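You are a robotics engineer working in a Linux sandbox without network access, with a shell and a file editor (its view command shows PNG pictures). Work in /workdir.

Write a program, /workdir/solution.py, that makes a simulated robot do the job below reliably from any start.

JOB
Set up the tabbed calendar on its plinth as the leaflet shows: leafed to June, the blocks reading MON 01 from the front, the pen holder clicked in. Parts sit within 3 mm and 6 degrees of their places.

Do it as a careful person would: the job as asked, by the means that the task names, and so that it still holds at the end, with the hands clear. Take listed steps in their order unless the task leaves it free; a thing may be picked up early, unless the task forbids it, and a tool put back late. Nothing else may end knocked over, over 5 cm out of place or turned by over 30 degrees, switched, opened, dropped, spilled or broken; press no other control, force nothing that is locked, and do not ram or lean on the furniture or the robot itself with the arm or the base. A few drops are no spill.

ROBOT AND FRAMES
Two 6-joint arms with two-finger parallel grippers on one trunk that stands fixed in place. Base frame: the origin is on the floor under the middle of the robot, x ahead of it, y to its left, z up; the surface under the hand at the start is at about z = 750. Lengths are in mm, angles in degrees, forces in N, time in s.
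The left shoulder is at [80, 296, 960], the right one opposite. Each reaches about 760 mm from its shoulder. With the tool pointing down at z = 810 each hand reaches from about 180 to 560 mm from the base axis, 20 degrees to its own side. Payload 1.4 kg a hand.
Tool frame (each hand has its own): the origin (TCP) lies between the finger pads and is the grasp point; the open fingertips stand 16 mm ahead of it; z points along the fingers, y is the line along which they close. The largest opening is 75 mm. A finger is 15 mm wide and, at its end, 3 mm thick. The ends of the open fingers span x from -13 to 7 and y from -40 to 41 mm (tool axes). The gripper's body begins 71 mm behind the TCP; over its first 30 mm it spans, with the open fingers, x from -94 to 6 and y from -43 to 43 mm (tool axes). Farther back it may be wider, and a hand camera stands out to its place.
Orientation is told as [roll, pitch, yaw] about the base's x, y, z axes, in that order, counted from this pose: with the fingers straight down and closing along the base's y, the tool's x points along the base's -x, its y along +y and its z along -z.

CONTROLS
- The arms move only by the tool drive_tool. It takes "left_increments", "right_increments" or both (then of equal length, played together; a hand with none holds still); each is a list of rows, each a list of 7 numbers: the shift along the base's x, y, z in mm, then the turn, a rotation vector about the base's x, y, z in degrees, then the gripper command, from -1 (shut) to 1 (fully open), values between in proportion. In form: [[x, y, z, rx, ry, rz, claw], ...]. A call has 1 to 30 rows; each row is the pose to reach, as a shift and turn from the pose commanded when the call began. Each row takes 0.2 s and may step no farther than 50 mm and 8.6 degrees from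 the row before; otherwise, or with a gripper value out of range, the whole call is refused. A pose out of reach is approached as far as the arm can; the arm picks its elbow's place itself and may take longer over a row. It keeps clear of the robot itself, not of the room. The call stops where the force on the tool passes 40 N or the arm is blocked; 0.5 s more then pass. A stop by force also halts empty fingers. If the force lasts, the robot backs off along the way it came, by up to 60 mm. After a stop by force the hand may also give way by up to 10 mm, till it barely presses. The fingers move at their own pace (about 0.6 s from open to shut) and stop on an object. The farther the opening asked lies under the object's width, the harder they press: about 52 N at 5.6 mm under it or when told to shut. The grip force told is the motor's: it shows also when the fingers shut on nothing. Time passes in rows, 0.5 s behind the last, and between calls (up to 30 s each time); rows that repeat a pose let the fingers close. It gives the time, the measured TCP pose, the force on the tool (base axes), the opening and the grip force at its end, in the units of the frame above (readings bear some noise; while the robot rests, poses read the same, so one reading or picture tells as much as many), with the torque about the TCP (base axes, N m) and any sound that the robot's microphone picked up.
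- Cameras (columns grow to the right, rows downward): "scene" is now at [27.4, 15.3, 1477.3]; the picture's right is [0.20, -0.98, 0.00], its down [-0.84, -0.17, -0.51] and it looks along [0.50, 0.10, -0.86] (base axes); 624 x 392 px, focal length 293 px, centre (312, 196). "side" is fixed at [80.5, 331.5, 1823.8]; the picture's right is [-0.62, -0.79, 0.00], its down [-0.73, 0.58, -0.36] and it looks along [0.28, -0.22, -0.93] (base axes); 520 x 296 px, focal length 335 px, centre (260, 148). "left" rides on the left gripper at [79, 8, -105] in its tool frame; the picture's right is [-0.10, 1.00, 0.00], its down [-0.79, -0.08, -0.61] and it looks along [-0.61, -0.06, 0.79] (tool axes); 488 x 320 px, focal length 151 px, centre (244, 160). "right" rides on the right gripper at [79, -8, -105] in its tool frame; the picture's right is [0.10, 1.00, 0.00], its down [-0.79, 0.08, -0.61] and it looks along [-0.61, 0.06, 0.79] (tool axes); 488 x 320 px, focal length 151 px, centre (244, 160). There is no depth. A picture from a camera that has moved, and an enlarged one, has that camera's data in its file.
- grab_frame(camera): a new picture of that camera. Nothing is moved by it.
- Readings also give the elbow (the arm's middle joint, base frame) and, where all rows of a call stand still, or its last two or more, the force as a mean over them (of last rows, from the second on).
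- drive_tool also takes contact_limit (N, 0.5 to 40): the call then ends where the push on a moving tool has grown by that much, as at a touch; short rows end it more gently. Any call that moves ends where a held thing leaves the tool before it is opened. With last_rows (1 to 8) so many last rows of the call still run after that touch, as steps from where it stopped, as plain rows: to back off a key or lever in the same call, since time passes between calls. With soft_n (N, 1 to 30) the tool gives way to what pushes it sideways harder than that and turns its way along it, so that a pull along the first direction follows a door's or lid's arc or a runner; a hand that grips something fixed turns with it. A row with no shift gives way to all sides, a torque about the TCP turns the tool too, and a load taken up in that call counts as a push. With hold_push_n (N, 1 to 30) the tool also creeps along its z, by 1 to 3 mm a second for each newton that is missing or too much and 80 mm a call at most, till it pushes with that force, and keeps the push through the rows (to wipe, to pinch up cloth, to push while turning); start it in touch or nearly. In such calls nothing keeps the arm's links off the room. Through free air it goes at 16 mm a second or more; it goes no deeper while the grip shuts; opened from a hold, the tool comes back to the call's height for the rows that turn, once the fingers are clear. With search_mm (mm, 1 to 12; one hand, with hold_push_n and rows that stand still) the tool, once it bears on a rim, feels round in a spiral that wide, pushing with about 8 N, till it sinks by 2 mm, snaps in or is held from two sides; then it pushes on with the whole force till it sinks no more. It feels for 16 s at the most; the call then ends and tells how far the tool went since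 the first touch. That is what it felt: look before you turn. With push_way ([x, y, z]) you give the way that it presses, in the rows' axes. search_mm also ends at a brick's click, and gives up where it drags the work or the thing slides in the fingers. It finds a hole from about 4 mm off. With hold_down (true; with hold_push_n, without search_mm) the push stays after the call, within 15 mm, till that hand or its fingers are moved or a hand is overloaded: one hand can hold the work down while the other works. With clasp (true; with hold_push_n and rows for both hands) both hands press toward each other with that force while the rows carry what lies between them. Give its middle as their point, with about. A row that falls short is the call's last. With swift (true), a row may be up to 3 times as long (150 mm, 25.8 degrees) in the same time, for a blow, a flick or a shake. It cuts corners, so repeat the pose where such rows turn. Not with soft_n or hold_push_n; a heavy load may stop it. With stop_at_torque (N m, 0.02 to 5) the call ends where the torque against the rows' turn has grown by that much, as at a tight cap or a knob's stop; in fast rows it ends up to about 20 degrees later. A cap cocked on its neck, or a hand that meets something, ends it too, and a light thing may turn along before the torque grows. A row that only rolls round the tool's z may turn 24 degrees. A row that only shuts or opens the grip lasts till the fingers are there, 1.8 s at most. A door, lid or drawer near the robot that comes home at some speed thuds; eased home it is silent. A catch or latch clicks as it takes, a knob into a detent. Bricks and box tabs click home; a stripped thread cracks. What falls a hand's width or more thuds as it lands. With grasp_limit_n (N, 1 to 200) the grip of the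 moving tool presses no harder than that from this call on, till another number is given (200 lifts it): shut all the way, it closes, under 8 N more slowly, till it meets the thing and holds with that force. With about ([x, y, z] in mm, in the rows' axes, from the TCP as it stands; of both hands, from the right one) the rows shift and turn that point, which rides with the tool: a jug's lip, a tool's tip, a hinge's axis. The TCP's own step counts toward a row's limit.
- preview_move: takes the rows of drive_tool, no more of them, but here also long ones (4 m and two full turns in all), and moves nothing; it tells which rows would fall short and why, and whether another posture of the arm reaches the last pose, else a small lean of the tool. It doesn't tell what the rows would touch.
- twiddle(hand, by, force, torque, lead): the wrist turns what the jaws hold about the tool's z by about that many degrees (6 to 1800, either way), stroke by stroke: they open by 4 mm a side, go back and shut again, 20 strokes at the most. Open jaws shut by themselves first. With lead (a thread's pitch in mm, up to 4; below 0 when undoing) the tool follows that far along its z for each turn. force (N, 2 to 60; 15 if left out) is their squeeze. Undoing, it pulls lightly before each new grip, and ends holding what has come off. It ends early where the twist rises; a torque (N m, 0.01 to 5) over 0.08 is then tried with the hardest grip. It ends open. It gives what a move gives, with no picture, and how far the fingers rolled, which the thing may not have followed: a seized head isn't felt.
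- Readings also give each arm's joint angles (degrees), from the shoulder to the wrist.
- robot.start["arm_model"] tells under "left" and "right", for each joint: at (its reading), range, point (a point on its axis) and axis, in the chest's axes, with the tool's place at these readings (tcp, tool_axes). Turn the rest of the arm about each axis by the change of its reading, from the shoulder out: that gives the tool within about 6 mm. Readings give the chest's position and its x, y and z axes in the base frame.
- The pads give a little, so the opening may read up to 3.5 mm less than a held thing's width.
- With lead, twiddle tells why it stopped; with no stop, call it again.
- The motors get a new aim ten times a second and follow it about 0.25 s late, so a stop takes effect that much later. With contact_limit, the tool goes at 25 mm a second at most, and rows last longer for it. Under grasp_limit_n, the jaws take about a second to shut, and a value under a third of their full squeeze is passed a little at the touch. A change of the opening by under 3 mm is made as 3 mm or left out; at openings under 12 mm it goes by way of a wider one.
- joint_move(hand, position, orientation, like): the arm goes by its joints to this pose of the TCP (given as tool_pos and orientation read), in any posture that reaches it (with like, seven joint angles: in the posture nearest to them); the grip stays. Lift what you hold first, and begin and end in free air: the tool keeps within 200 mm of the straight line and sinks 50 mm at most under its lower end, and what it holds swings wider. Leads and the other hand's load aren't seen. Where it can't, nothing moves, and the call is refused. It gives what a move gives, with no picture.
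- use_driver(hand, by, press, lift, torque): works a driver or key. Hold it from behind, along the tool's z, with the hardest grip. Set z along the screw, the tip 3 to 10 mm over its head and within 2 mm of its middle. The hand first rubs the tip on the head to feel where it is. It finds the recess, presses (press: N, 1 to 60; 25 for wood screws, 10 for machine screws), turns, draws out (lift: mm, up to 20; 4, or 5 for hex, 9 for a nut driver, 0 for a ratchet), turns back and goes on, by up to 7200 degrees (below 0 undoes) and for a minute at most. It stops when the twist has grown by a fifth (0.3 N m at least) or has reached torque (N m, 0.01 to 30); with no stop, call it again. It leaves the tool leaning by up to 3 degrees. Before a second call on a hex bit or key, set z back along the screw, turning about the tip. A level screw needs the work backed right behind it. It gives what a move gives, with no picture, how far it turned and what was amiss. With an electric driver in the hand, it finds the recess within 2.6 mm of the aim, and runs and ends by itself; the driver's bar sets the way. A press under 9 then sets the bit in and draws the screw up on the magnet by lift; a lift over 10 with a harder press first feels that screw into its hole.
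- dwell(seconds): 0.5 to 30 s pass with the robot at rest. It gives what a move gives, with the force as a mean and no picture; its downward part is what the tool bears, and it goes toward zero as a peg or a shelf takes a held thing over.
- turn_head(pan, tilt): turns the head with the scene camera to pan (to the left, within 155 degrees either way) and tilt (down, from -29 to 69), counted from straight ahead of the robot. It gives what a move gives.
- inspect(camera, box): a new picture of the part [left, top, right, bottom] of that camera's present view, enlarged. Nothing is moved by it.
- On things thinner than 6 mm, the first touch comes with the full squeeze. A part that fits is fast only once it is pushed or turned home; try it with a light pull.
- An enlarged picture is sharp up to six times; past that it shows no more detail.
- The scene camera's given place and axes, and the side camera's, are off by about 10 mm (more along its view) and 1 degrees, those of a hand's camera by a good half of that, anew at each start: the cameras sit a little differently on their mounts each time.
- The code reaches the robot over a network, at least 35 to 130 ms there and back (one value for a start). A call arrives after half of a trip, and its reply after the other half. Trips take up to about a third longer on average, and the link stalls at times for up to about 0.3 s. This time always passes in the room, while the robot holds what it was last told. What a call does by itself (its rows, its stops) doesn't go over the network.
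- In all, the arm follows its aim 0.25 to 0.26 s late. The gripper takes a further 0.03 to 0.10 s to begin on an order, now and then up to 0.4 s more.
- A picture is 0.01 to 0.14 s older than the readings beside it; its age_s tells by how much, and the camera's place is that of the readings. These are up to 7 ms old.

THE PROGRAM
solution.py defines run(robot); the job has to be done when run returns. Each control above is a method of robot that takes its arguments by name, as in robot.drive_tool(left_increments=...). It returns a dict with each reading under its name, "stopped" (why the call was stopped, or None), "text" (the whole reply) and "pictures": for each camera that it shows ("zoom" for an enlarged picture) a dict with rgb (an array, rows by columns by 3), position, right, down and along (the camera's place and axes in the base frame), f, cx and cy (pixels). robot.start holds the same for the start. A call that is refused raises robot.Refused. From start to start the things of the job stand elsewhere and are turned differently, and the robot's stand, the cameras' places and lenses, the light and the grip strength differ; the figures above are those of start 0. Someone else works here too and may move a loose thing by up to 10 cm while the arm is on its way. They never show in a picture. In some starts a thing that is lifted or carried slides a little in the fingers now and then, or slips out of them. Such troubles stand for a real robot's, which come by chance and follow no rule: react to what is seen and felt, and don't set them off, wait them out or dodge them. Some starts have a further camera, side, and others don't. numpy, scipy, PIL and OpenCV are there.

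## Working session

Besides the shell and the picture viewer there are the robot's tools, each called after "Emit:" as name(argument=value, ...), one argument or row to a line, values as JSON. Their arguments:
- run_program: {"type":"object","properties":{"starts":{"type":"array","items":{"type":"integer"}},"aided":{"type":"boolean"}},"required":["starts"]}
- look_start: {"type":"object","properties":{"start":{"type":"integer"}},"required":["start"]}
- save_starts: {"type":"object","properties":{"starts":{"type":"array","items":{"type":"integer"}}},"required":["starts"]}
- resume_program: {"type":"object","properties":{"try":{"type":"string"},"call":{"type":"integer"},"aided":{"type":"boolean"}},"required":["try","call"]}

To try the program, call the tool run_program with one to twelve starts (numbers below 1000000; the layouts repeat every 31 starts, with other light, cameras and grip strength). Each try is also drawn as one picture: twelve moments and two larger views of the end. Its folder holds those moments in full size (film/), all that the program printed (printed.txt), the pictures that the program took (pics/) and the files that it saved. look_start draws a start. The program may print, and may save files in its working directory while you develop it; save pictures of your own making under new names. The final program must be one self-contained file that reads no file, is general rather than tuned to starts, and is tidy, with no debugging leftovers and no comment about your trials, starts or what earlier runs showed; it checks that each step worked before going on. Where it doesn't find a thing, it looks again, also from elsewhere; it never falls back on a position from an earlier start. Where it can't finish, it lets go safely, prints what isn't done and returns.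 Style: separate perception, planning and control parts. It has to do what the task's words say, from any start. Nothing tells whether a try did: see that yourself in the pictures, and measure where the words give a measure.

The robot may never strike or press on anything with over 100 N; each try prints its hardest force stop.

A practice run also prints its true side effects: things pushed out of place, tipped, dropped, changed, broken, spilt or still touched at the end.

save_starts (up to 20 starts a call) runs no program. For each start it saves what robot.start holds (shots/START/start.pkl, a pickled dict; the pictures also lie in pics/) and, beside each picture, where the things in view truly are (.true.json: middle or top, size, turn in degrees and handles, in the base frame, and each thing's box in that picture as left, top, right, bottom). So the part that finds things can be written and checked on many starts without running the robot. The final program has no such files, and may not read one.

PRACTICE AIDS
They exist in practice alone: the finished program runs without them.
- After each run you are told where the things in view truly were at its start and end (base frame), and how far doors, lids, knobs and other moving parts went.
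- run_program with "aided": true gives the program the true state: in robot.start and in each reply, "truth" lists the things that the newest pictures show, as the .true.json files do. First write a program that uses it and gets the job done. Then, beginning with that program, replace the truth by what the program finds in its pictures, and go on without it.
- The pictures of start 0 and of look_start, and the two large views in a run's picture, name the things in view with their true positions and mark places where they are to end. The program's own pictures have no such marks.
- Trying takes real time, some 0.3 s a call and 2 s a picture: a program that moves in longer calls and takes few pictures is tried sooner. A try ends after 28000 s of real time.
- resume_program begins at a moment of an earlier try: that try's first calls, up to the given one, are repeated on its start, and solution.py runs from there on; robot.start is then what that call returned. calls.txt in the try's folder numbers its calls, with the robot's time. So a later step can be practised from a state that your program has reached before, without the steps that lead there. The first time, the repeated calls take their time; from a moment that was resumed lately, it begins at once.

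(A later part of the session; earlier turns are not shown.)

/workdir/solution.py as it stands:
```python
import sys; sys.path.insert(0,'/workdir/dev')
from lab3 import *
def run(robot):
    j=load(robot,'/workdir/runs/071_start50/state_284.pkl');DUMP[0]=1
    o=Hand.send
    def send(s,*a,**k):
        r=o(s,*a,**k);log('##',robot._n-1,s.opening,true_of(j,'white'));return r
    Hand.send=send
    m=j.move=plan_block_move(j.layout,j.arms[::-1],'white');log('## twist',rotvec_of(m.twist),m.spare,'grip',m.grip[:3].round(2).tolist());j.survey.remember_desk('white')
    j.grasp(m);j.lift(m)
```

```bash
cd /workdir && cat src/header.txt && cat src/job.py
```

```text
"""Sets up the tabbed desk calendar: stands it on its plinth, leafs it to June, sets the blocks to MON 01,
clicks the pen holder in and puts the pen into it.

Perception fits edge models of the parts to the pictures. Planning picks grips and free routes.
Control moves the soft arms exactly, and repeats each step till a look shows that it is done.
"""
from survey import *
# ======================================================================
# Control: the job, step by step
# ======================================================================
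RIB_WIDTH, BOARDS_WIDTH, RINGS_WIDTH = 70.6, 4.0, 11.4
TOUCH_GIVE = 1.2
LOOKOUTS = [[330, 130, 260], [250, -60, 260], [0, -90, 300], [-280, -40, 280]]
TITLES = {"plinth": "plinth", "calendar": "calendar", "rack": "pen rack", "weekday": "weekday block",
          "white": "white cube", "red": "red cube", "holder": "pen holder", "pen": "desk pen"}


class Job:
    def __init__(self, robot):
        self.link, self.layout = Link(robot), Layout()
        self.survey = Survey(Camera(self.link, "scene"), self.layout)
        self.left, self.right = self.arms = [Arm(self.link, name, self.layout) for name in ("left", "right")]
        self.left.other, self.right.other = self.right, self.left
        self.grip, self.move, self.clicked = None, None, False
        self.reaches = {}

    # ---- moving and looking round ----

    def park(self):
        for arm in self.arms:
            arm.park()

    def carry_to(self, arm, name, goal, pace):
        arrived = arm.go(goal, pace)
        need(arm.carries, f"the {TITLES[name]} slipped from the {arm.name} hand")
        need(arrived, f"there is no way for the {TITLES[name]}")

    def cameras(self):
        """The head; then the hands, as they hover over one part of the desk after another."""
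        yield self.survey.head
        pad = self.layout["pad"]
        for eye in transform(pad, LOOKOUTS):
            target = np.r_[eye[:2] + 30 * pad[:2, 1], PAD_TOP]
            for arm in sorted(self.arms, key=lambda each: -each.side * eye[1]):
                if arm.calibrated and not arm.carries and arm.go(arm.viewpoint(target, [eye - back * X for back in (0, 40, 80)])):
                    yield arm.camera
                    arm.park()
                    break

    def find(self, name):
        need(any(self.survey.find(name, camera) for camera in self.cameras()), f"the {TITLES[name]} is nowhere to be seen")
        self.park()
        return self.layout[name]

    def get_ready(self):
        """Finds the things, and calibrates both hands on the plinth."""
        need(self.survey.find_pad(), "the desk pad is nowhere to be seen")
        plinth = self.find("plinth")
        for name in ("calendar", "rack", "holder", "pen", *BLOCK_SIZES):
            self.survey.find(name, self.survey.head)
        for arm in self.arms:
            arm.calibrate(plinth, self.layout.corners("calendar"))
            arm.park()
        self.left.calibrated = self.right.calibrated = length(difference(self.find("plinth"), plinth)) < 3

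    def is_ready(self):
        return all(arm.calibrated for arm in self.arms)

    # ---- the plinth ----

    def plinth_faces_front(self):
        return abs(wrap(yaw_of(self.find("plinth")) - yaw_of(self.layout["pad"]))) <= 8

    def turn_plinth(self):
        plan = plan_plinth_turn(self.layout, self.arms)
        need(plan is not None, "there is no room to turn the plinth")
        arm, grip, way = plan
        hand, plinth = arm.hand, self.layout["plinth"]
        hand.open_to(FULL_OPENING)
        homeward = unit((hand.chain.points[0] - place_of(plinth)) * [1, 1, 0])
        above = [shifted(plinth @ grip, 60 * Z + back * homeward) for back in (0, 20, 40, 60)]
        need(arm.go(arm.best(above, spare=15)), "the plinth is out of reach")
        seen = arm.sight(EDGES["plinth"], plinth, 0.6, hidden=self.layout.corners("calendar"))
        need(seen is not None, "the plinth is not where it was")
        arm.close_in(shifted(seen @ grip, 2 * Z), shifted(seen @ grip, 12 * Z))
        hand.lean(-10 * Z, rows=3)
        for force in (10, 200):
            hand.open_to(0, grasp_limit_n=force)
        need(arm.holds(RIB_WIDTH), "the fingers missed the plinth's grooves")
        way = [frame @ grip for frame in way]
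        for goals, pace in ((way[:1], 0.3), (way[1:2], 0.3), (way[2:3], 0.3), (way[3:-2], 0.7), (way[-2:-1], 0.4)):
            hand.glide(*goals, pace=pace)
            need(arm.holds(RIB_WIDTH), "the plinth slipped from the fingers")
            hand.settle(goals[-1], within=np.full(6, 2.5), tries=3)
        hand.glide(way[-1], pace=0.1, learn=False)
        hand.lean(-10 * Z, rows=3)
        arm.let_go(FULL_OPENING, 70)
        self.layout.note("plinth", way[-1] @ inverse(grip))

    # ---- step 1: the calendar into the grooves ----

    def measure_calendar(self):
        """The standing calendar's pose in the plinth's frame."""
        if not self.survey.inspect_calendar():
            self.find("plinth")
            need(self.survey.inspect_calendar(), "the calendar is not to be seen on its plinth")
        return self.layout.on_plinth("calendar")

    def calendar_stands(self):
        return self.layout.bases.get("calendar") == "plinth" and in_grooves(self.measure_calendar())

    def stand_calendar(self):
        """Goes on from wherever the calendar is: on the desk, in a hand, or askew on the plinth."""
        if self.layout.bases.get("calendar") == "plinth":
            self.take_by_rings(self.layout["calendar"], RING_LOOKS[1:])
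            self.right.hand.glide(shifted(self.right.hand.pose, 12 * Z), pace=0.2)
            return self.set_in_grooves(12)
        plinth = self.find("plinth")
        if not self.right.carries:
            if not self.left.carries:
                self.lift_calendar()
            self.hand_over()
        self.swing_open()
        self.carry_to(self.right, "calendar", shifted(plinth @ SETTING @ self.grip, 45 * Z), 0.5)
        self.set_in_grooves(25)

    def lift_calendar(self):
        """Takes the lying calendar by its lower edge. That is raised before the fingers shut, lest they squeeze it out."""
        arm, hand, lying = self.left, self.left.hand, self.find("calendar")
        self.survey.learn_print()
        looks = [lying @ pose(rx(20) @ rz(yaw) @ TOOL_DOWN, [-30, -150, 150]) for yaw in (60, 90, 30)]
        need(arm.go(arm.best(looks)), "the calendar is out of reach")
        lying = arm.sight(self.survey.front, lying, 0.7, slack=10)
        need(lying is not None, "the calendar is not where it was")
        posture = arm.best(FOOT_POSTURES, lambda each: [lying @ at for at in foot_approach(*each)],
                           opening=FOOT_OPENING, ignore=("calendar", "riser", "desk"), spare=8, gap=9)
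        need(posture is not None, "the calendar's lower edge is out of reach")
        ready, before, grip, raised, *lift = foot_approach(*posture)
        hand.open_to(FOOT_OPENING)
        need(arm.go(lying @ ready), "the calendar is out of reach")
        lying = arm.sight(self.survey.front, lying, 0.45)
        need(lying is not None, "the calendar is not where it was")
        arm.close_in(lying @ grip, lying @ before, within=2)
        hand.open_to(FOOT_OPENING - 19)
        hand.glide(lying @ raised, pace=0.25)
        hand.open_to(0, grasp_limit_n=200)
        hand.glide(*[lying @ at for at in lift], pace=0.4)
        need(arm.holds(BOARDS_WIDTH), "the left hand missed the calendar")
        self.grip = foot_grip(posture[0])
        self.layout.note_taken("calendar")
        arm.carry(balls_of("calendar", self.grip))

    def take_by_rings(self, calendar, looks):
        arm, hand = self.right, self.right.hand
        hand.open_to(50)
        for look, slack in zip(looks, (10, 4)):
            need(arm.go(calendar @ look), "the calendar's rings are out of reach")
            calendar = arm.sight(self.survey.front, calendar, 0.5, slack)
            need(calendar is not None, "the right hand can't see the calendar")
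        hand.glide(*[calendar @ at for at in RING_APPROACH[:-1]], pace=0.6)
        arm.close_in(calendar @ ring_grip(), calendar @ RING_APPROACH[-1])
        grip = inverse(calendar) @ hand.pose
        hand.open_to(0, grasp_limit_n=200)
        need(arm.holds(RINGS_WIDTH), "the right hand missed the calendar's rings")
        self.grip = grip
        self.layout.note_taken("calendar")
        arm.carry(tent_balls(grip))

    def hand_over(self):
        """Passes the calendar to the right hand."""
        left, right = self.arms
        offers = (each for each in handover_poses() if right.merit(
            [each @ at for at in (*RING_LOOKS, *RING_APPROACH, ring_grip())], 50, ("other arm",), spare=8) >= 1)
        offer = left.best(offers, lambda each: [each @ self.grip], spare=8)
        need(offer is not None, "there is no room to pass the calendar over")
        self.carry_to(left, "calendar", offer @ self.grip, 0.6)
        left.hand.settle(offer @ self.grip, within=np.full(6, 3.0), tries=2)
        self.take_by_rings(left.hand.pose @ inverse(self.grip), RING_LOOKS)
        left.let_go(40, 70)
        left.park()

    def swing_open(self):
        """Holds the calendar face up, so that its back board swings out, and sees how it has turned in the fingers.

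        The hinge holds that board only while it is tipped little farther than it will stand.
        """
        arm, hand = self.right, self.right.hand
        if tilt_of(hand.pose @ inverse(self.grip)) > 42:
            self.carry_to(arm, "calendar", arm.best(each @ self.grip for each in handover_poses()), 0.5)
        seen = self.survey.head.sight(self.survey.front, hand.pose @ inverse(self.grip), (6, 6, 4, 5, 5, 3), 0.5)
        if seen is not None:
            self.grip = pose(inverse(seen) @ hand.pose, place_of(self.grip))
            arm.load = tent_balls(self.grip)

    def set_in_grooves(self, height):
        """Lowers the calendar from this height while the left hand watches it, and lets it go."""
        left, right = self.arms
        hand, plinth = right.hand, self.layout["plinth"]
        left.hand.open_to(0)
        eyes = transform(plinth, [[-240, -170, 190], [-260, -150, 220], [-200, -200, 220]])
        need(left.go(left.viewpoint(transform(plinth, [-30, 10, 45]), eyes)), "the left hand can't get a view")
        for _ in range(8):
            goal = shifted(plinth @ SETTING @ self.grip, height * Z)
            hand.glide(goal, pace=0.2)
            hand.settle(goal, transform(inverse(self.grip), [0, FOOT, -40]), (0.8, 0.8, 1.5, 0.8, 0.5, 0.5), tries=5)
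            need(right.carries, "the calendar slipped from the right hand")
            seen, spread = self.survey.watch_calendar(left.camera, hand.pose @ inverse(self.grip))
            need(seen is not None, "the left hand can't see the calendar over the plinth")
            self.grip = inverse(plinth @ seen) @ hand.pose
            if spread < SPREAD - 0.4:
                hand.glide(shifted(hand.pose, 30 * Z), pace=0.3)
                raise Trouble("the calendar's back board has swung in")
            lowered = shifted(seen, -height * Z)
            if height == 3 and setting_error(lowered, CALENDAR_WAIST) < 1.6 and in_grooves(lowered):
                break
            height = 3 if height <= 12 and setting_error(lowered, CALENDAR_FEET) < 3 else 12
        hand.glide(shifted(plinth @ SETTING @ self.grip, -1.5 * Z), pace=0.08, learn=False)
        right.let_go(34)
        self.layout.note("calendar", plinth @ SETTING)

    # ---- step 2: leafing ----

    def shows_june(self):
        self.measure_calendar()
        return self.survey.month == JUNE

    def turn_leaf(self):
        """Lifts the front leaf by its tab and lets it fall behind; the right hand takes the tabs on the right."""
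        month, calendar = self.survey.month, self.layout["calendar"]
        need(month < JUNE, "the calendar is leafed past June")
        arm = self.left if month % 2 else self.right
        posture = arm.best(LEAF_POSTURES, lambda each: [calendar @ at for at in leaf_stroke(month, each)],
                           opening=0, ignore=("calendar",), spare=8, gap=9)
        need(posture is not None, "a tab is out of reach")
        ready, beside, behind, *over, away = leaf_stroke(month, posture)
        calendar = self.come_to_calendar(arm, ready)
        arm.close_in(calendar @ behind, calendar @ beside, within=1.5)
        arm.hand.glide(*[calendar @ at for at in over])
        arm.hand.glide(calendar @ away)

    def come_to_calendar(self, arm, ready):
        """Takes the shut fingers to this pose in the calendar's frame. Gives the calendar's pose as seen from there."""
        arm.hand.open_to(0)
        need(arm.go(self.layout["calendar"] @ ready), "there is no way to the calendar")
        calendar = arm.sight(self.survey.front, self.layout["calendar"], 0.45)
        need(calendar is not None, f"the {arm.name} hand can't see the calendar")
        return calendar

    def calendar_is_centred(self):
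        calendar = self.measure_calendar()
        return in_grooves(calendar) and length(calendar_miss(calendar)) < (2.2 if self.clicked else 1.6)

    def nudge_calendar(self):
        """Pushes the calendar toward its place with a fingertip. A push that falls short tells how far the next has to reach."""
        calendar, miss = self.layout["calendar"], calendar_miss(self.layout.on_plinth("calendar"))
        way = max((X, -X, Y), key=lambda each: each @ miss)
        need(way @ miss > 0.8, "the calendar can't be pushed toward its place")
        for arm in self.arms if way[0] > 0 else self.arms[::-1]:
            touch = arm.best(nudge_touches(way), lambda each: [calendar @ at for at in nudge_stroke(each, way)],
                             opening=0, ignore=("calendar",), spare=10, gap=5)
            if touch is not None:
                break
        need(touch is not None, "the calendar's edge is out of reach")
        hand, along, push = arm.hand, self.layout["plinth"][:3, :3] @ way, (arm.name, *way)
        calendar = self.come_to_calendar(arm, nudge_stroke(touch, way)[0])
        ready, before, touching = (calendar @ at for at in nudge_stroke(touch, way))
        need(hand.glide(before, pace=0.5), f"the {arm.name} hand was held up")
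        hand.settle(before)
        reached = hand.creep(touching, along, self.reaches.get(push, along @ transform(touching, FINGERTIP) + way @ miss + 0.8))
        hand.glide(before, ready, pace=0.5)
        self.park()
        self.reaches[push] = reached + way @ calendar_miss(self.measure_calendar())

    # ---- steps 3 to 5: the blocks, the holder and the pen ----

    def is_seated(self, name):
        self.find("plinth")
        if any(arm.carries for arm in self.arms):
            return False
        self.find(name)
        return sits_in_seat(name, self.layout.on_plinth(name)) and (name != "holder" or self.clicked)

    def seat(self, name):
        """Takes a small part, unless a hand has it already, and brings it to its seat or to a stop on the way.

        A holder that is in its hole is only pressed on: a pull would lift the plinth.
        """
        if not any(arm.carries for arm in self.arms):
            self.move = (plan_block_move if name in BLOCK_SIZES else plan_rod_move)(self.layout, self.arms[::-1], name)
            need(self.move is not None, f"the {TITLES[name]} is out of reach")
            self.survey.remember_desk(name)
            if not self.grasp(self.move):
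                return self.move.arm.back_off()
            if name == "holder" and self.layout.socket_of(name) == "plinth":
                held = self.move.arm.hand.pose @ inverse(self.move.grip)
                self.press_home(self.move, pose(axes_from(Z, held[:3, 1]), place_of(held)) @ self.move.grip)
                return self.leave(self.move)
            self.lift(self.move)
        put = {"holder": self.plug_in, "pen": self.put_in_holder}.get(name, self.put_in_pocket)
        (put if self.move.base == "plinth" else self.set_down)(self.move)
        self.leave(self.move)

    def grasp(self, move):
        """Shuts the fingers on a part. Tells False, with the part's pose put right, if it lies otherwise than was thought."""
        arm, hand, name, grip = move.arm, move.arm.hand, move.name, move.grip
        guess, up = self.layout[name], hover_for(name) * Z
        hand.open_to(opening_for(name, grip, move.spare))
        above = shifted(twisted(guess, move.twist) @ grip, up)
        need(arm.go(above), f"there is no way to the {TITLES[name]}")
        seen = self.survey.sight_part(arm.camera, name)
        if seen is None and arm.go(above @ offset(z=-40)):
            seen = self.survey.sight_part(arm.camera, name)
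        need(seen is not None, f"the {TITLES[name]} is not where it was")
        if name in ROD_SIZES:
            seen = pose(axes_from(seen[:3, 2], guess[:3, 1]), place_of(seen))
        if (np.abs(difference(seen, guess)) > [15, 15, 10, 15, 15, 15]).any():
            self.layout.note(name, seen)
            return False
        goal = twisted(seen, move.twist) @ grip
        arm.close_in(goal, shifted(goal, 0.55 * (up - up @ goal[:3, 1] * goal[:3, 1])), within=1.5)
        if has_fallen(name, seen):
            hand.press(shifted(goal, -3 * Z), -1.5 * Z)
        hand.open_to(0, grasp_limit_n=200)
        need(arm.holds(opening_for(name, grip) - 1, 4), f"the fingers missed the {TITLES[name]}")
        return True

    def lift(self, move):
        arm, name = move.arm, move.name
        arm.hand.glide(shifted(arm.hand.pose, hover_for(name) * Z), pace=0.3)
        need(arm.holds(opening_for(name, move.grip) - 2, 3.5), f"the {TITLES[name]} slipped from the fingers")
        self.layout.note_taken(name)
        arm.carry(balls_of(name, move.grip, 10))
        self.grip = move.grip
        self.measure_grip(move)

    def measure_grip(self, move):
        """Tells whether the held part shows where it was, or near it."""
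        grip = move.arm.camera.measure_grip(EDGES[move.name], self.grip)
        self.grip = self.grip if grip is None else grip
        return grip is not None

    def bring(self, move, near):
        """Brings the held part to rest in this pose near its place. Gives the pose of its base as the hand sees it."""
        arm, hand, name = move.arm, move.arm.hand, move.name
        base = self.layout[move.base]
        above = shifted(base @ move.end @ self.grip, hover_for(name) * Z)
        self.carry_to(arm, name, above, 0.7)
        hand.settle(above, within=np.full(6, 2.0), tries=2)
        need(self.measure_grip(move), f"the {TITLES[name]} is not to be seen in the hand")
        foot = place_of(inverse(self.grip))
        if move.base == "plinth":
            base = self.survey.sight_plinth_past(arm.camera, name, hand.pose @ inverse(self.grip), base, (4, 4, 1.5, 0.7, 0.7, 1.2))
            need(base is not None, "the plinth is not where it was")
            hand.glide(shifted(base @ near @ self.grip, 4 * Z), pace=0.25)
            hand.settle(shifted(base @ near @ self.grip, 4 * Z), foot, tries=3)
            nearer = self.survey.sight_plinth_past(arm.camera, name, hand.pose @ inverse(self.grip), base, (1, 1, 0.5, 0.3, 0.3, 0.4))
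            base = base if nearer is None else nearer
        hand.glide(base @ near @ self.grip, pace=0.25)
        hand.settle(base @ near @ self.grip, foot)
        return base

    def set_down(self, move):
        hand, base = move.arm.hand, self.bring(move, shifted(move.end, 7 * Z))
        hand.glide(base @ move.end @ self.grip, pace=0.06, learn=False)
        hand.press(shifted(base @ move.end @ self.grip, -2 * Z), -1.5 * Z)

    def put_in_holder(self, move):
        """The pen's tip enters along the line of sight, so that an error in distance does no harm.

        It goes on down in a loose grip, which does not lever the holder.
        """
        hand, sight = move.arm.hand, -unit(transform(self.grip, place_of(move.arm.camera.mount)))
        before, entered, sunk = (move.end @ offset(*BORE_DEPTH * Z + step) for step in (-13 * sight, 1.5 * sight, -15 * Z))
        base = self.bring(move, before)
        hand.glide(base @ entered @ self.grip, pace=0.06, learn=False)
        hand.settle(base @ entered @ self.grip, place_of(inverse(self.grip)), (1.2, 1.2, 3, 2, 2, 3), tries=2)
        hand.glide(base @ sunk @ self.grip, pace=0.06, learn=False)
        self.measure_grip(move)
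        if (np.abs(difference(hand.pose @ inverse(self.grip), base @ sunk)[:3]) > 7).any():
            self.lift_off(move, 35)
            raise Trouble("the desk pen missed its holder")
        hand.open_to(0, grasp_limit_n=3)
        hand.glide(base @ move.end @ self.grip, pace=0.06, learn=False)
        hand.press(base @ move.end @ self.grip, -1.5 * Z)

    def feel_for_seat(self, move, base):
        """Dips the part's lowest corner into its seat, draws it against the walls there and sets it upright.

        Gives the way drawn, and how far the part rose meanwhile.
        """
        hand, way = move.arm.hand, base[:3, :3] @ drawing_way(move.dips[0])
        dipped, drawn, upright = (base @ frame @ self.grip for frame in move.dips[0][1:])
        hand.press(dipped, -1.5 * Z, rows=4)
        touch = lowest_height(move.name, hand.pose @ inverse(self.grip))
        hand.press(drawn, 3 * way - 1.5 * Z, rows=5)
        hand.press(upright, 1.5 * way - 3 * Z, rows=4)
        return way, lowest_height(move.name, hand.pose @ inverse(self.grip)) - touch

    def lift_off(self, move, height):
        """Lifts a part that missed its seat; the next try draws it another way."""
        move.dips = move.dips[1:] + move.dips[:1]
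        move.arm.hand.relax()
        move.arm.hand.glide(shifted(move.arm.hand.pose, height * Z), pace=0.3)

    def put_in_pocket(self, move):
        hand = move.arm.hand
        way, rise = self.feel_for_seat(move, self.bring(move, move.dips[0][0]))
        if rise > 1.5:
            self.lift_off(move, hover_for(move.name))
            raise Trouble(f"the {TITLES[move.name]} did not sink into its pocket")
        middle = shifted(hand.pose, -2.2 * way)
        hand.relax()
        hand.glide(shifted(middle, 1.5 * Z), learn=False)
        hand.press(middle, -1.5 * Z)

    def touch_plinth(self, move, near):
        """Sets the holder down on the plinth's top from this pose, and lifts it again.

        Gives the plinth's pose, put right along the line of sight, where the camera tells it least well.
        """
        hand, base = move.arm.hand, self.bring(move, near)
        hand.press(shifted(base @ near @ self.grip, -12 * Z), -1.5 * Z, rows=5)
        held = hand.pose @ inverse(self.grip)
        rise = lowest_height(move.name, inverse(base) @ held) + TOUCH_GIVE
        base = slid_along_sight(held, move.arm.camera.pose, rise) @ inverse(held) @ base
        hand.glide(base @ near @ self.grip, pace=0.25, learn=False)
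        return base

    def plug_in(self, move):
        hand, over = move.arm.hand, move.dips[0][0]
        base = self.touch_plinth(move, shifted(over, -9 * drawing_way(move.dips[0])))
        over, seen = (base @ frame @ self.grip for frame in (shifted(over, -2.5 * Z), move.end))
        hand.glide(over, pace=0.25)
        hand.settle(over, place_of(inverse(self.grip)))
        self.link.sounds = ""
        way, _ = self.feel_for_seat(move, base)
        felt = pose(seen, [*(place_of(hand.pose) - 0.7 * way)[:2], seen[2, 3]])
        hand.press(felt, -7 * Z, rows=3)
        if "snap" not in self.link.sounds and hand.pose[2, 3] > felt[2, 3] + 0.62 * PEG_LENGTH:
            self.lift_off(move, 25)
            stayed = self.survey.sight_plinth_past(move.arm.camera, move.name, hand.pose @ inverse(self.grip), base, (3, 3, 3, 0.7, 0.7, 1))
            need(stayed is None or stayed[2, 3] > base[2, 3] + 6, "the pen holder did not sink into its hole")
            hand.press(felt, -7 * Z, rows=10)
        self.press_home(move, felt)

    def press_home(self, move, goal):
        """Presses the holder harder and harder till it clicks; then the loosened fingers press its collar flat."""
        hand = move.arm.hand
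        for force in range(11, 36, 4):
            if "snap" in self.link.sounds or not hand.press(goal, -force * Z):
                break
        self.clicked = "snap" in self.link.sounds
        hand.relax()
        collar = shifted(hand.pose, -12 * Z)
        hand.open_to(0, grasp_limit_n=3)
        for force in (5, 12, 20):
            hand.press(collar, -force * Z, rows=2)

    def leave(self, move):
        arm, hand = move.arm, move.arm.hand
        hand.relax()
        hand.open_to(opening_for(move.name, move.grip, LEAVING_SPARE if move.name in BLOCK_SIZES else 20))
        arm.load = arm.load[:0]
        hand.glide(shifted(hand.pose, hover_for(move.name) * Z), pace=0.3)
        self.layout.note(move.name, self.layout[move.base] @ move.end)

    # ---- the whole ----

    def achieve(self, is_done, attempt, tries):
        """Makes attempts till a look shows that the step is done. Tells whether it is."""
        for remaining in range(tries, -1, -1):
            try:
                self.park()
                if is_done():
                    return True
                if remaining:
                    attempt()
            except (Trouble, self.link.robot.Refused) as trouble:
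                print(f"Trouble: {trouble}.")
                for arm in self.arms:
                    arm.back_off()
        return False

    def do(self):
        """Takes the steps in their order, then goes over them once more. Gives what is not done."""
        for arm in self.arms:
            arm.hand.swing(arm.rest)
        steps = {"finding the things": (self.is_ready, self.get_ready, 3),
                 "standing the calendar in the grooves": (self.calendar_stands, self.stand_calendar, 6),
                 "leafing to June": (self.shows_june, self.turn_leaf, 11),
                 "centring the calendar": (self.calendar_is_centred, self.nudge_calendar, 7),
                 **{f"seating the {TITLES[name]}": (partial(self.is_seated, name), partial(self.seat, name), 7) for name in SEATS}}
        titles = list(steps)
        for k, title in enumerate(titles):
            if k == 1:
                self.achieve(self.plinth_faces_front, self.turn_plinth, 4)
            done = self.achieve(*steps[title])
            if not done and (k < 3 or any(arm.carries for arm in self.arms) or "holder" in title and not self.clicked):
                return titles[k:]
        return [title for title in titles[2:] if not self.achieve(*steps[title][:2], 2)]

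    def withdraw(self):
        """Puts down what the hands still carry, and takes them clear."""
        for arm in self.arms:
            if arm.carries:
                arm.put_down(transform(self.layout["pad"], [[x, y, 0] for y in (60, 0, -60) for x in range(-300, 400, 50)]))
        self.park()


def run(robot):
    job = Job(robot)
    undone = job.do()
    job.withdraw()
    print("Not done: " + "; ".join(undone) + "." if undone else "The calendar is set up.")
```

```bash
cd /workdir && cat dev/wrap.py && cat sd sm tr; df -h /workdir
```

```text
import sys; sys.path.insert(0,'/workdir/dev')
from lab3 import *
#!/bin/bash
for x in $(ls -d /workdir/runs/$1*); do echo "== $(basename $x)"; grep -E '^## (at|move|TROUBLE|DROPPED)|HALT' $x/log.txt | awk '{a[NR]=$0} END{for(i=1;i<=NR;i++){ if (a[i+1]~/DROPPED/||a[i+2]~/DROPPED/||a[i-1]~/DROPPED/) continue; print a[i]}}' | sed -E 's/ +/ /g; s/^## //; s/\[ /[/g; s/ t [0-9.]+ .*//; s/\. / /g; s/\.\]/]/g; s/DROPPED ([a-z]+) .* call/D \1/; s/^(at|move) [a-z]+/ \1/' | uniq -w 45 | cut -c1-150| awk '/^ move/{printf " |%s",$0;next}{printf "\n%s",$0}' | tail -n +2; echo; grep '^## ' $x/log.txt | grep -E 'cale\[' | tail -1 | sed -E 's/.* t [0-9.]+ /END /; s/ +/ /g; s/\[ /[/g'; done
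#!/bin/bash
# sm RUN : short summary of the checks and attempts
for r in "$@"; do d=$(ls -d /workdir/runs/$r*); for x in $d; do echo "== $(basename $x)"; grep -E '^##|HALT' $x/log.txt | awk '/^## (is_ready|get_ready|plinth_faces_front True|calendar_stands False|turn_leaf|seat_.* None|shows_june False)/{next} /is_seated.*False \[ *-?[0-9][0-9][0-9]/{next} {print}' | sed -E 's/ +/ /g; s/^## //; s/\[ /[/g' | awk '{ if ($1 ~ /is_seated/ && !last) {sub(/ t [0-9.]+ .*/,"")} print }' | cut -c1-170; grep '^## ' $x/log.txt | grep -E 'cale\[' | tail -1 | sed -E 's/.* t [0-9.]+ /END /; s/ +/ /g; s/\[ /[/g'; done; done
#!/bin/bash
# tr RUN from to
awk -v a=$2 -v b=$3 '{ if ($1 ~ /^[0-9]+$/) { if ($1>b) exit; p=($1>=a) } if (p) print }' /workdir/runs/$1/trace.txt | sed -E 's#/send2##; s/ +/ /g; s/\[ /[/g' | cut -c1-170
Filesystem      Size  Used Avail Use% Mounted on
/dev/vda        252G   15G   67G  19% /
```

```bash
cd /workdir && ./sd 072; ./rs 071_start50 318 && cat solution.py; ls runs/071_start50 | head -40
```

```text
== 072_start50

import sys; sys.path.insert(0,'/workdir/dev')
from lab3 import *
def run(robot): resume(robot,min(['/workdir/runs/071_start50/state_318.pkl',],key=lambda p:abs(pickle.load(open(p,'rb')).link.readings['clock']-robot.start['clock'])))
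calls.txt
dbg_014_sight_block_weekday.jpg
dbg_015_sight_block_weekday.jpg
dbg_016_sight_block_weekday.jpg
dbg_017_sight_block_weekday.jpg
dbg_086_sight_plinth_past_weekday.jpg
dbg_094_sight_block_weekday.jpg
dbg_095_sight_block_weekday.jpg
dbg_096_sight_block_weekday.jpg
dbg_097_sight_block_weekday.jpg
dbg_119_trouble_head.jpg
dbg_122_trouble_head.jpg
dbg_125_trouble_head.jpg
dbg_128_trouble_head.jpg
dbg_131_trouble_head.jpg
dbg_134_trouble_head.jpg
dbg_186_trouble_head.jpg
dbg_189_trouble_head.jpg
film
film.png
hover_225.pkl
hover_269.pkl
hover_306.pkl
hover_386.pkl
hover_426.pkl
hover_472.pkl
joints.txt
log.txt
printed.txt
solution.py
state_109.pkl
state_110.pkl
state_120.pkl
state_133.pkl
state_147.pkl
state_159.pkl
state_169.pkl
state_170.pkl
state_172.pkl
state_198.pkl
```

```bash
cd /workdir && cat src/plans.py
```

```text
from room import *
# ======================================================================
# Planning: where things stand, and how the hands take and move them
# ======================================================================


class Layout(Room):
    """The poses of the things on the desk, kept together with the room that they take up."""

    def __init__(self):
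        super().__init__()
        self.poses, self.bases = {}, {}

    def __getitem__(self, name):
        return self.poses[name]

    def note(self, name, frame):
        """Notes a thing's pose; what stands on it moves along."""
        riders = {each: frame @ inverse(self[name]) @ self[each] for each, base in self.bases.items() if base == name}
        self.poses[name] = frame
        self.put(name, frame, *SHAPES[name])
        if name in SEATS:
            self.bases[name] = self.base_under(frame)
        elif name == "calendar" and tilt_of(frame) > 45:
            self.bases[name] = "plinth"
            self.add(name, frame @ BACK_BOARD, BACK_BOARD_BOX)
        elif name == "calendar":
            self.bases[name] = "pad"
            self.put("riser", frame, *SHAPES["riser"])
        for each, moved in riders.items():
            self.note(each, moved)

    def note_taken(self, name):
        self.remove(name)
        self.bases.pop(name, None)

    def base_under(self, frame):
        for base in {"plinth", "rack"} & self.poses.keys():
            if (np.abs(place_of(inverse(self[base]) @ frame)) < np.subtract(SHAPES[base][0][1], 5))[:2].all():
                return base
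        return "pad"

    def socket_of(self, name):
        """The rack or the plinth, if this is a rod that stands in its hole there; else None."""
        base = self.bases.get(name)
        if (name, base) not in SOCKETS:
            return None
        local = inverse(self[base] @ SOCKETS[name, base][0]) @ self[name]
        return base if length(local[:2, 3]) < 5 and tilt_of(local) < 15 else None

    def on_plinth(self, name):
        """A thing's pose in the plinth's frame."""
        return inverse(self["plinth"]) @ self[name]

    def corners(self, *names):
        """The corners of each box of these things."""
        return [transform(frame, box_corners(-half, half)) for name in names for frame, half in self.groups.get(name, ())]

    def seat(self, name):
        return self["plinth"] @ SEATS[name]

    def note_pad(self, frame):
        """Also closes the desk round the pad: the leaflet behind it, and the odds and ends beside it."""
        self.poses["pad"] = frame
        self.put("desk", frame, ([-1500, -900, -700], [1500, 900, 0]))
        self.put("surroundings", frame, ([-1500, 205, 0], [1500, 900, 40]), ([500, -170, 0], [1500, 900, 45]),
                 ([-900, -70, 0], [-650, 900, 325]))
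        self.put("leaflet", frame @ offset(0, 175, -5) @ pose(rx(-25)), ([-220, 0, 0], [270, 200, 340]))


def balls_of(name, grip, spacing=20):
    """A thing as balls in the tool frame, when the tool has this pose in the thing's frame."""
    return moved_balls(inverse(grip), np.concatenate([surface_balls(*box, spacing) for box in SHAPES[name]]))


def tent_balls(grip):
    """The same for the calendar with its back board swung out."""
    return np.r_[balls_of("calendar", grip), moved_balls(inverse(grip) @ BACK_BOARD, surface_balls(*BACK_BOARD_BOX, 20))]


def tip_at(rotation, place):
    return pose(rotation, place - rotation @ FINGERTIP)


FOOT_OPENING = 58.0
FOOT_POSTURES = [(slant, dip) for dip in (30, 35, 39, 43) for slant in (32, 24)]


def foot_grip(slant, dip=0.0):
    """The left hand on the calendar's lower edge, coming so many degrees from its left and from above."""
    return tip_at(rz(25 - slant) @ rx(-dip) @ rz(-25) @ axes_from(Y, -Z), np.array([-80, FOOT + 19, -4.4]))


def foot_approach(slant, dip):
    """From the front, till the lower finger is under the edge that overhangs the riser; then up."""
    under = shifted(foot_grip(slant, dip), [0, -3 - 0.1 * dip, -23.5]) @ offset(y=-FOOT_OPENING / 2)
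    steps = ((-45, 60), (-28, 0), (0, 0), (11, 32), (15, 70), (15, 145))
    return [shifted(under, way * rz(-slant) @ Y + up * Z) for way, up in steps]


def ring_grip(x=22.0, y=-2.0, z=-1.0, slant=57.0, lean=35.0):
    """The right hand on the calendar's rings, coming from the right; x, y and z place its fingertips."""
    return tip_at(rx(lean) @ rz(-slant) @ axes_from(-Y, Z), np.array([x, y, z]))


RING_LOOKS = (ring_grip(20, -50, -3, 15, 85) @ offset(z=-150), ring_grip(125, -60, 85, 50))
RING_APPROACH = (ring_grip(55, 35, 60, 50), ring_grip(38, 40, 20), ring_grip(22, 25))


def handover_poses():
    """Poses of the calendar in which the left hand may offer it."""
    for roll, height, y, x, yaw in itertools.product((20, 35), (960, 1000), (50, 0, 100), (460, 420, 380), (-130, -140, -120)):
        yield pose(rz(yaw) @ ry(roll), [x, y, height]) @ offset(y=85)


def leaf_pose(month, posture, angle, beside=0.0):
    """The shut fingers behind a month's tab, in the standing calendar's frame, with its leaf at this angle."""
    side = 1 - 2 * (month % 2)
    yaw, pitch = (np.interp(angle, (5, 80), ends) for ends in zip(posture, (30, 15)))
    rotation = STANDING[:3, :3].T @ axes_from(rz(-side * yaw) @ ry(-side * pitch) @ X * -side, side * Z)
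    touch = [np.interp(angle, (0, 50, 90, 166), values)
             for values in ((4.5, 4.5, -22, -23), (0, 5 * side, 5 * side, 0), (-4, -4, -2, -2))]
    tab = rx(-angle) @ [side * (TAB_END - 1 + beside), tab_corners(month)[:, 1].mean(), 2]
    return pose(rotation, tab - rotation @ touch)


def leaf_stroke(month, posture):
    """The hand's poses for turning one leaf: ready, beside the tab, behind it, over the top and away."""
    behind = np.degrees(10 / tab_corners(month)[:, 1].mean())
    steps = [(22, 45), (behind, 28), *((angle, 0) for angle in np.r_[behind, 4:198:8]), (180, 45)]
    return [leaf_pose(month, posture, *step) for step in steps]


LEAF_POSTURES = [(yaw, pitch) for pitch in (22, 29, 36) for yaw in (35, 45, 25, 15)]


def nudge_touches(way):
    """Poses of the shut fingers, in the standing calendar's frame, that touch it for a push along way."""
    spot = transform(STANDING, [-way[0] * HALF_WIDTH, -122, -1] if way[0] else [0, -150, FRONT_FACE])
    for pitch, yaw, side in itertools.product((25, 35, 45, 55), (0, 15, -15, 30, -30), [-way[0]] if way[0] else (1, -1)):
        sine, cosine = np.sin(np.radians(pitch)), np.cos(np.radians(pitch))
        rotation = axes_from(cosine * rz(yaw) @ way - sine * Z, side * Z)
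        yield inverse(STANDING) @ tip_at(rotation, spot - 3 * sine * way)


def nudge_stroke(touch, way):
    """The hand's poses for such a push: ready, before the touch, and touching."""
    along = STANDING[:3, :3].T @ np.array([way, Z]).T
    return [shifted(touch, along @ step) for step in ((-55, 40), (-8, 0), (0, 0))]


def rib_grip(way, lean):
    """A fingertip in each of the plinth's grooves."""
    depth = RECESS_DEPTH - 8 * np.sin(np.radians(abs(lean)))
    return tip_at(ry(lean) @ rz(way) @ TOOL_DOWN, GROOVES.mean(0) * Y - depth * Z)


RIB_GRIPS = [rib_grip(way, lean) for lean in (0, 9, -9, 16, -16) for way in (0, 180)]


def plinth_ways(layout):
    """Ways to turn the plinth toward the robot, as lists of its poses; the fuller turns come first.

    It is turned where it stands if there is room, else drawn from under the calendar and turned in the air.
    """
    start, pad = layout["plinth"], layout["pad"]
    body = balls_of("plinth", np.eye(4))
    askew = abs(wrap(yaw_of(start) - yaw_of(pad)))

    def free(frames):
        return all(min(layout.gaps(moved_balls(frame, body), ("plinth", "desk")).values()) > 6 for frame in frames)

    def raised(frame):
        """Up, and toward the robot where nothing stands in the way."""
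        rises = ([shifted(frame, share * (62 * Z - back * pad[:3, 1])) for share in (0.1, 0.4, 0.7, 1)] for back in (35, 15, 0))
        return next(filter(free, rises), [None])[-1]

    slides = (shifted(start, right * pad[:3, 0]) for right in range(0, 70, 10))
    slid = next((frame for frame in slides if raised(frame) is not None), None)
    rise = None if slid is None else [shifted(start, 6 * Z), shifted(slid, 6 * Z), raised(slid)]
    for short, y, x, sign in itertools.product((0, 5, 20, 45, 80), (25, 5, -15, -40), (37, 15, 60), (1, -1)):
        end = pad @ pose(rz(sign * short), [x, y, PLINTH_TOP - PAD_TOP])
        if short < askew - 4 and free([end]):
            low = [shifted(nudged(start, share * difference(end, start)), 6 * Z) for share in np.linspace(0, 1, 7)]
            if free(low[1:]):
                yield [*low, end]
            angle, above = wrap(yaw_of(end) - yaw_of(start)), raised(end)
            for whole in (angle, angle - 360 * np.sign(angle)) if rise and above is not None else ():
                turning = [pose(rz(yaw_of(start) + part), transform(pad, [35, min(y - 25, -15), 80])) for part in np.linspace(0, whole, 9)]
                yield [*rise, *turning, above, shifted(end, 6 * Z), end]


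def plan_plinth_turn(layout, arms):
    """The arm, its grip and the plinth's poses on the way, or None."""
    def suits(arm, grip, frames):
        return arm.merit([frame @ grip for frame in frames], FULL_OPENING, ("plinth",), spare=3, gap=5) >= 1

    start = layout["plinth"]
    holds = [(arm, grip) for grip in RIB_GRIPS for arm in arms if suits(arm, grip, [start, shifted(start, 25 * Z)])]
    return next(((arm, grip, way) for way in plinth_ways(layout) for arm, grip in holds if suits(arm, grip, way[::-1])), None)


# Leafing draws the calendar to the left and to the front, so it is set down a little to the right and behind.
SETTING = offset(2.6, 0.6) @ STANDING
CALENDAR_FEET = np.array([[x, FOOT, -3] for x in (-70, 70)] + [transform(BACK_BOARD, [0, FOOT - HINGE[1], -3])])
CALENDAR_WAIST = np.array([[x, FOOT / 2, 0] for x in (-50, 50)])


def setting_error(calendar, points):
    """How far (mm) these points of the calendar are from where it is to be set, given its pose in the plinth's frame."""
    return float(np.linalg.norm(transform(calendar, points) - transform(SETTING, points), axis=1).max())


def calendar_miss(calendar):
    """The shift that takes the calendar's middle to its place, given its pose in the plinth's frame."""
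    return (transform(STANDING, CALENDAR_WAIST) - transform(calendar, CALENDAR_WAIST)).mean(0) * [1, 1, 0]


def in_grooves(calendar):
    return bool((np.abs(transform(calendar, CALENDAR_FEET) - transform(STANDING, CALENDAR_FEET)) < [7, 6, 2.6]).all())


LOW_THINGS = ("desk", "plinth", "rack", *BLOCK_SIZES)
BLOCK_GRIPS = [tip_at(axes_from(z, y), 1.5 * z) for axis in np.eye(3) for y in (axis, -axis)
               for z in turn(np.outer(range(0, 360, 15), y)) @ np.roll(axis, 1)]
BLOCK_TWISTS = [pose(rx(lean) @ rz(yaw), abs(lean) / 2.5 * Z) for lean in (0, 15, -15) for yaw in (0, 14, -14, 28, -28)]
BLOCK_STOPS = [pose(lying, 15 * Z) for lying in (np.eye(3), rx(90), rx(-90), ry(90), ry(-90))]
TAKING_SPARE, LEAVING_SPARE = 16.0, 6.0


def hover_for(name):
    return 70.0 if name == "pen" else 45.0


def opening_for(name, grip, spare=0.0):
    return min(float(np.abs(grip[:3, 1]) @ PART_SIZES[name]) + spare, FULL_OPENING)


def grip_merit(pilot, name, frame, grip, spare):
    """As Pilot.merit, for taking or leaving a small part in this pose; an upright hand counts for more."""
    goal = frame @ grip
    tilt = angle_between(goal[:3, 2], -Z)
    if tilt > (52 if name in BLOCK_SIZES else 77) or abs(goal[2, 1]) > 0.45:
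        return -9.0
    opening = opening_for(name, grip, spare)
    merit = pilot.merit([goal, shifted(goal, hover_for(name) * Z)], opening, (name, *LOW_THINGS), spare=22, gap=18)
    if merit > 0:
        merit = min(merit, pilot.clearance(pilot.hand.joints_for(goal), opening, (name,)) / 4)
    return merit * (1 - tilt / 200)


class Move:
    """How a small part is taken and where it goes.

    grip is the hand's pose in the part's frame, once the part is turned by twist where it stands:
    a round part is only thought so, a block is turned by the closing fingers. These come to it
    opened by spare more than its width. The part ends at the pose end in the frame of base, which
    is the plinth or the pad. dips lists the ways in which it can be felt into its seat.
    """

    def __init__(self, name, arm, grip, twist, spare, base, end, dips=()):
        self.name, self.arm, self.grip, self.twist, self.spare = name, arm, grip, twist, spare
        self.base, self.end, self.dips = base, end, list(dips)


def twisted(frame, twist):
    return shifted(twist @ pose(frame), place_of(frame))


def resting_poses(layout, name, stances):
    """Poses in which a part may be put down on the pad for a new grip, in one of these stances after the other."""
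    spots = transform(layout["pad"], [[x, y, 0] for x in range(-350, 400, 40) for y in range(-110, 60, 40)])
    radius = 75 if name == "pen" else 62
    free = [spot for spot in spots if min(layout.gaps(np.array([[*spot + 15 * Z, radius]]), (name, "desk")).values()) > 0]
    free.sort(key=lambda spot: length(spot - place_of(layout[name])) + 0.5 * abs(spot[0] - 400))
    for stance, spot, yaw in itertools.product(stances, free[:7:3], range(0, 360, 30)):
        yield pose(rz(yaw), spot) @ stance


def dip_poses(name, end, way):
    """A part's poses, in the plinth's frame, for feeling it into its seat by drawing it this way.

    It is tilted so that its foremost corner is lowest: over the seat, dipped in, drawn against the walls, and set upright.
    """
    if name in BLOCK_SIZES:
        corner, slope, above = BLOCK_SIZES[name] / 2 * (way - Z), 4.3 / BLOCK_SIZES[name] * way, 0
    else:
        corner, slope, above = PEG_RADIUS * way, 0.26 * way, PEG_LENGTH / 2 + 0.5
    tilted, home = turn(np.degrees(np.cross(Z, slope))), place_of(end) + corner + above * Z
    return [pose(rotation @ end[:3, :3], home + ahead * unit(way) + up * Z - rotation @ corner)
            for rotation, ahead, up in ((tilted, -7, 11), (tilted, -7, 0.5), (tilted, 5, 0), (np.eye(3), 3.5, 0))]


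def drawing_way(dip):
    return unit((place_of(dip[2]) - place_of(dip[1])) * [1, 1, 0])


def lowest_height(name, frame):
    if name == "holder":
        return float(frame[2, 3] - PEG_RADIUS * length(frame[:2, 2]))
    return float(transform(frame, box_corners(*SHAPES[name][0]))[:, 2].min())


def plan_dips(layout, arm, name, end, grip):
    """The ways in which a part can be felt into its seat in this grip. The holder is held best across the pads."""
    across = unit((end @ grip)[:3, 1] * [1, 1, 0])
    across *= -np.sign(across @ [-0.3, 1, 0])
    ways = np.array([[-1, -1, 0], [1, -1, 0], [-1, 1, 0], [1, 1, 0]]) if name in BLOCK_SIZES else [
        rz(angle) @ across for angle in (0, 180, 90, -90)]
    for dip in (dip_poses(name, end, way) for way in ways):
        if all(grip_merit(arm, name, layout["plinth"] @ frame, grip, 0) > 0.2 for frame in dip[1:3]):
            yield dip


def in_a_pocket(frame):
    return any(length(place_of(frame) - place_of(SEATS[name])) < 5 for name in POCKETS)


def plan_block_move(layout, arms, name):
    """A block's next move: into its pocket, or onto the pad where no one grip does for both ends."""
    def usable(frame, holds, spare, least):
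        merits = {(arm, k): grip_merit(arm, name, frame, BLOCK_GRIPS[k], spare) for arm, k in holds}
        return {hold: merit for hold, merit in merits.items() if merit > least}

    def shared(first, second):
        return max((hold for hold in first if hold in second), key=lambda hold: min(first[hold], second[hold]), default=None)

    every = list(itertools.product(arms, range(len(BLOCK_GRIPS))))
    seating = usable(layout.seat(name), every, LEAVING_SPARE, 0)
    seating = {(arm, k): merit for (arm, k), merit in seating.items()
               if any(plan_dips(layout, arm, name, SEATS[name], BLOCK_GRIPS[k]))}
    pocketed = in_a_pocket(layout.on_plinth(name))
    takes = [(twist, TAKING_SPARE + 0.4 * length(rotvec_of(twist))) for twist in (BLOCK_TWISTS[:1] if pocketed else BLOCK_TWISTS)]
    for least, (twist, spare) in itertools.product((0.35, 0.0), [*takes, (np.eye(4), LEAVING_SPARE)]):
        end = {hold: merit for hold, merit in seating.items() if merit > least}
        start = end and usable(twisted(layout[name], twist), every, spare, least)
        if hold := shared(start, end):
            arm, grip = hold[0], BLOCK_GRIPS[hold[1]]
            return Move(name, arm, grip, twist, spare, "plinth", SEATS[name], plan_dips(layout, arm, name, SEATS[name], grip))
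        for stop in resting_poses(layout, name, BLOCK_STOPS[:3] if name == "weekday" else BLOCK_STOPS) if start else ():
            hold = shared(start, usable(stop, start, TAKING_SPARE, least))
            if hold and (pocketed or tilt_of(layout[name]) - tilt_of(stop) > 45 or usable(stop, end, TAKING_SPARE, least)):
                return Move(name, hold[0], BLOCK_GRIPS[hold[1]], twist, spare, "pad", inverse(layout["pad"]) @ stop)
    return None


def has_fallen(name, frame):
    return name in ROD_SIZES and tilt_of(frame) > 45


def upright_rod_grips(name):
    turns = [ry(tilt) @ TOOL_DOWN for tilt in (0, -8, -15, -22, -30, -37, -45, 15, 30, 45)]
    return [pose(each, {"holder": 33, "pen": 92}[name] * Z - each @ [-4, 0, 4]) for each in turns]


def fallen_rod_grips(name):
    """Grips whose fingertips stop just short of what the rod lies on. The holder is also taken by its ends."""
    heights, depth = {"holder": ((33, 45), 7.5), "pen": ((85, 115, 45), 3.0)}[name]
    grips = [tip_at(ry(side * tilt) @ TOOL_DOWN, height * Z - side * (depth - 8 * abs(np.cos(np.radians(tilt)))) * X)
             for height in heights for tilt in (50, 60, 75, 90, 110, 130) for side in (-1, 1)]
    return grips + [tip_at(axes_from(X, side * Z), 28 * Z + depth * X) for side in (-1, 1) if name == "holder"]


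def plan_rod_move(layout, arms, name):
    """The next move of the holder or the pen. An upright hand sees and holds them best.

    A fallen holder is stood up on the pad first. Where no one grip does for both ends, a rod is laid down anew.
    """
    def usable(frame, holds, least=0.0):
        """For each hold that will do, its best twists with their merits."""
        twists = [pose(turn(angle * frame[:3, 2])) for angle in range(0, 360, 15)]
        merits = {(arm, k): np.array([grip_merit(arm, name, twisted(frame, twist), grips[k], spare) for twist in twists])
                  for arm, k in holds}
        return {hold: [(twists[i], each[i]) for i in np.argsort(-each)[:6] if each[i] > least]
                for hold, each in merits.items() if each.max() > least}

    def moves_to(base, frame):
        options = []
        for (arm, k), ends in usable(frame, start).items():
            twist, first = start[arm, k][0]
            for last, second in ends:
                move = Move(name, arm, grips[k], twist, spare, base, inverse(layout[base]) @ twisted(frame, last))
                options.append((min(first, second, 0.4) + tilt_of(move.end @ move.grip) / 150, move))
        return [move for _, move in sorted(options, key=lambda each: -each[0])]

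    fallen = has_fallen(name, layout[name])
    grips, spare = (fallen_rod_grips(name), 13) if fallen else (upright_rod_grips(name), 24)
    every = list(itertools.product(arms, range(len(grips))))
    start = usable(layout[name], every)
    stand = next(resting_poses(layout, name, [np.eye(4)]), None) if fallen and name == "holder" else None
    base, goal = ("plinth", layout.seat(name)) if stand is None else ("pad", stand)
    for move in moves_to(base, goal):
        plugged = (name, base) == ("holder", "plinth")
        move.dips = list(plan_dips(layout, move.arm, name, move.end, move.grip)) if plugged else []
        if move.dips or not plugged:
            return move
    ends = usable(goal, every, 0.25) if fallen and start else {}
    stops = [(max(each[0][1] for each in found.values()), stop) for stop in resting_poses(layout, name, STANCES[name][:1])
             if (found := usable(stop, ends))]
    return next((move for _, stop in sorted(stops, key=lambda each: -each[0]) for move in moves_to("pad", stop)), None)


def sits_in_seat(name, frame):
    """Whether a part, given in the plinth's frame, is where it belongs. The pen leans as it will."""
    shift, angle = {"holder": (5, 3.5), "pen": (6, 9)}.get(name, (3.2, 6.5))
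    turned = length(rotvec_of(frame)) if name in BLOCK_SIZES else tilt_of(frame)
    return length(place_of(frame) - place_of(SEATS[name])) < shift and turned < angle
```

Emit:
resume_program(
  try="071_start50",
  call=318,
  aided=true,
)

```text
start 50: the program ran to its end; ended at 780 s after 296 calls; force stops 0; side effects: none; picture: runs/073_start50/film.png
truly, at the start (base frame, mm): calendar plinth middle [516.0, -88.0, 764.0], turned -90.0 degrees; date cube middle [324.0, -149.0, 769.0], turned 18.0 degrees; tabbed calendar middle [483.0, 250.0, 794.0], turned -90.0 degrees; weekday block middle [446.0, -369.0, 770.0], turned 1.0 degrees; date cube middle [484.0, -498.0, 768.0], turned 23.0 degrees; desk pen middle [587.0, -380.0, 827.0], turned -90.0 degrees; pen holder middle [588.0, -322.0, 807.0], turned -90.0 degrees; desk pad middle [488.0, -50.0, 752.0], turned -90.0 degrees; back board middle [472.0, 250.0, 792.0], turned to -0.0 degrees (shut 0.0, open 28.0); tabbed january leaf middle [492.0, 248.0, 798.0], turned to -0.0 degrees (shut 0.0, open 329.0); tabbed march leaf middle [493.0, 248.0, 798.0], turned to -0.0 degrees (shut 0.0, open 329.0); tabbed may leaf middle [493.0, 248.0, 797.0], turned to -0.0 degrees (shut 0.0, open 329.0); tabbed july leaf middle [493.0, 248.0, 797.0], turned to -0.0 degrees (shut 0.0, open 329.0); tabbed september leaf middle [494.0, 248.0, 796.0], turned to -0.0 degrees (shut 0.0, open 329.0); tabbed february leaf middle [492.0, 252.0, 798.0], turned to -0.0 degrees (shut 0.0, open 329.0); tabbed november leaf middle [494.0, 248.0, 796.0], turned to -0.0 degrees (shut 0.0, open 329.0)
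truly, at the end (base frame, mm): calendar plinth middle [514.0, -88.0, 764.0], turned -90.0 degrees; date cube middle [452.0, -67.0, 782.0], turned -90.0 degrees; tabbed calendar middle [526.0, -72.0, 855.0], turned -90.0 degrees; weekday block middle [452.0, -9.0, 782.0], turned -90.0 degrees; date cube middle [453.0, -107.0, 782.0], turned -90.0 degrees; desk pen middle [462.0, -226.0, 846.0], turned -119.0 degrees; pen holder middle [462.0, -223.0, 791.0], turned 1.0 degrees; memo block middle [512.0, 250.0, 773.0], turned -91.0 degrees; pen middle [490.0, -710.0, 755.0], turned -10.0 degrees; pen middle [450.0, -755.0, 755.0], turned 5.0 degrees; drilled block middle [588.0, -350.0, 772.0], turned -91.0 degrees
truly, parts that move: back board turns from 0 (shut) to 28 (open) degrees: -0 at the start, -0 to 28 on the way, 27.6 at the end; tabbed january leaf turns from 0 (shut) to 329 (open) degrees: -0 at the start, -0 to 329.5 on the way, 329.5 at the end; tabbed march leaf turns from 0 (shut) to 329 (open) degrees: -0 at the start, -0 to 329.5 on the way, 329.5 at the end; tabbed may leaf turns from 0 (shut) to 329 (open) degrees: -0 at the start, -0 to 329.5 on the way, 329.5 at the end; tabbed july leaf turns from 0 (shut) to 329 (open) degrees: -0 at the start, -0 to -0 on the way, -0 at the end; tabbed september leaf turns from 0 (shut) to 329 (open) degrees: -0 at the start, -0 to -0 on the way, -0 at the end; tabbed february leaf turns from 0 (shut) to 329 (open) degrees: -0 at the start, -0 to -0 on the way, -0 at the end; tabbed november leaf turns from 0 (shut) to 329 (open) degrees: -0 at the start, -0 to -0 on the way, -0 at the end
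[]
```

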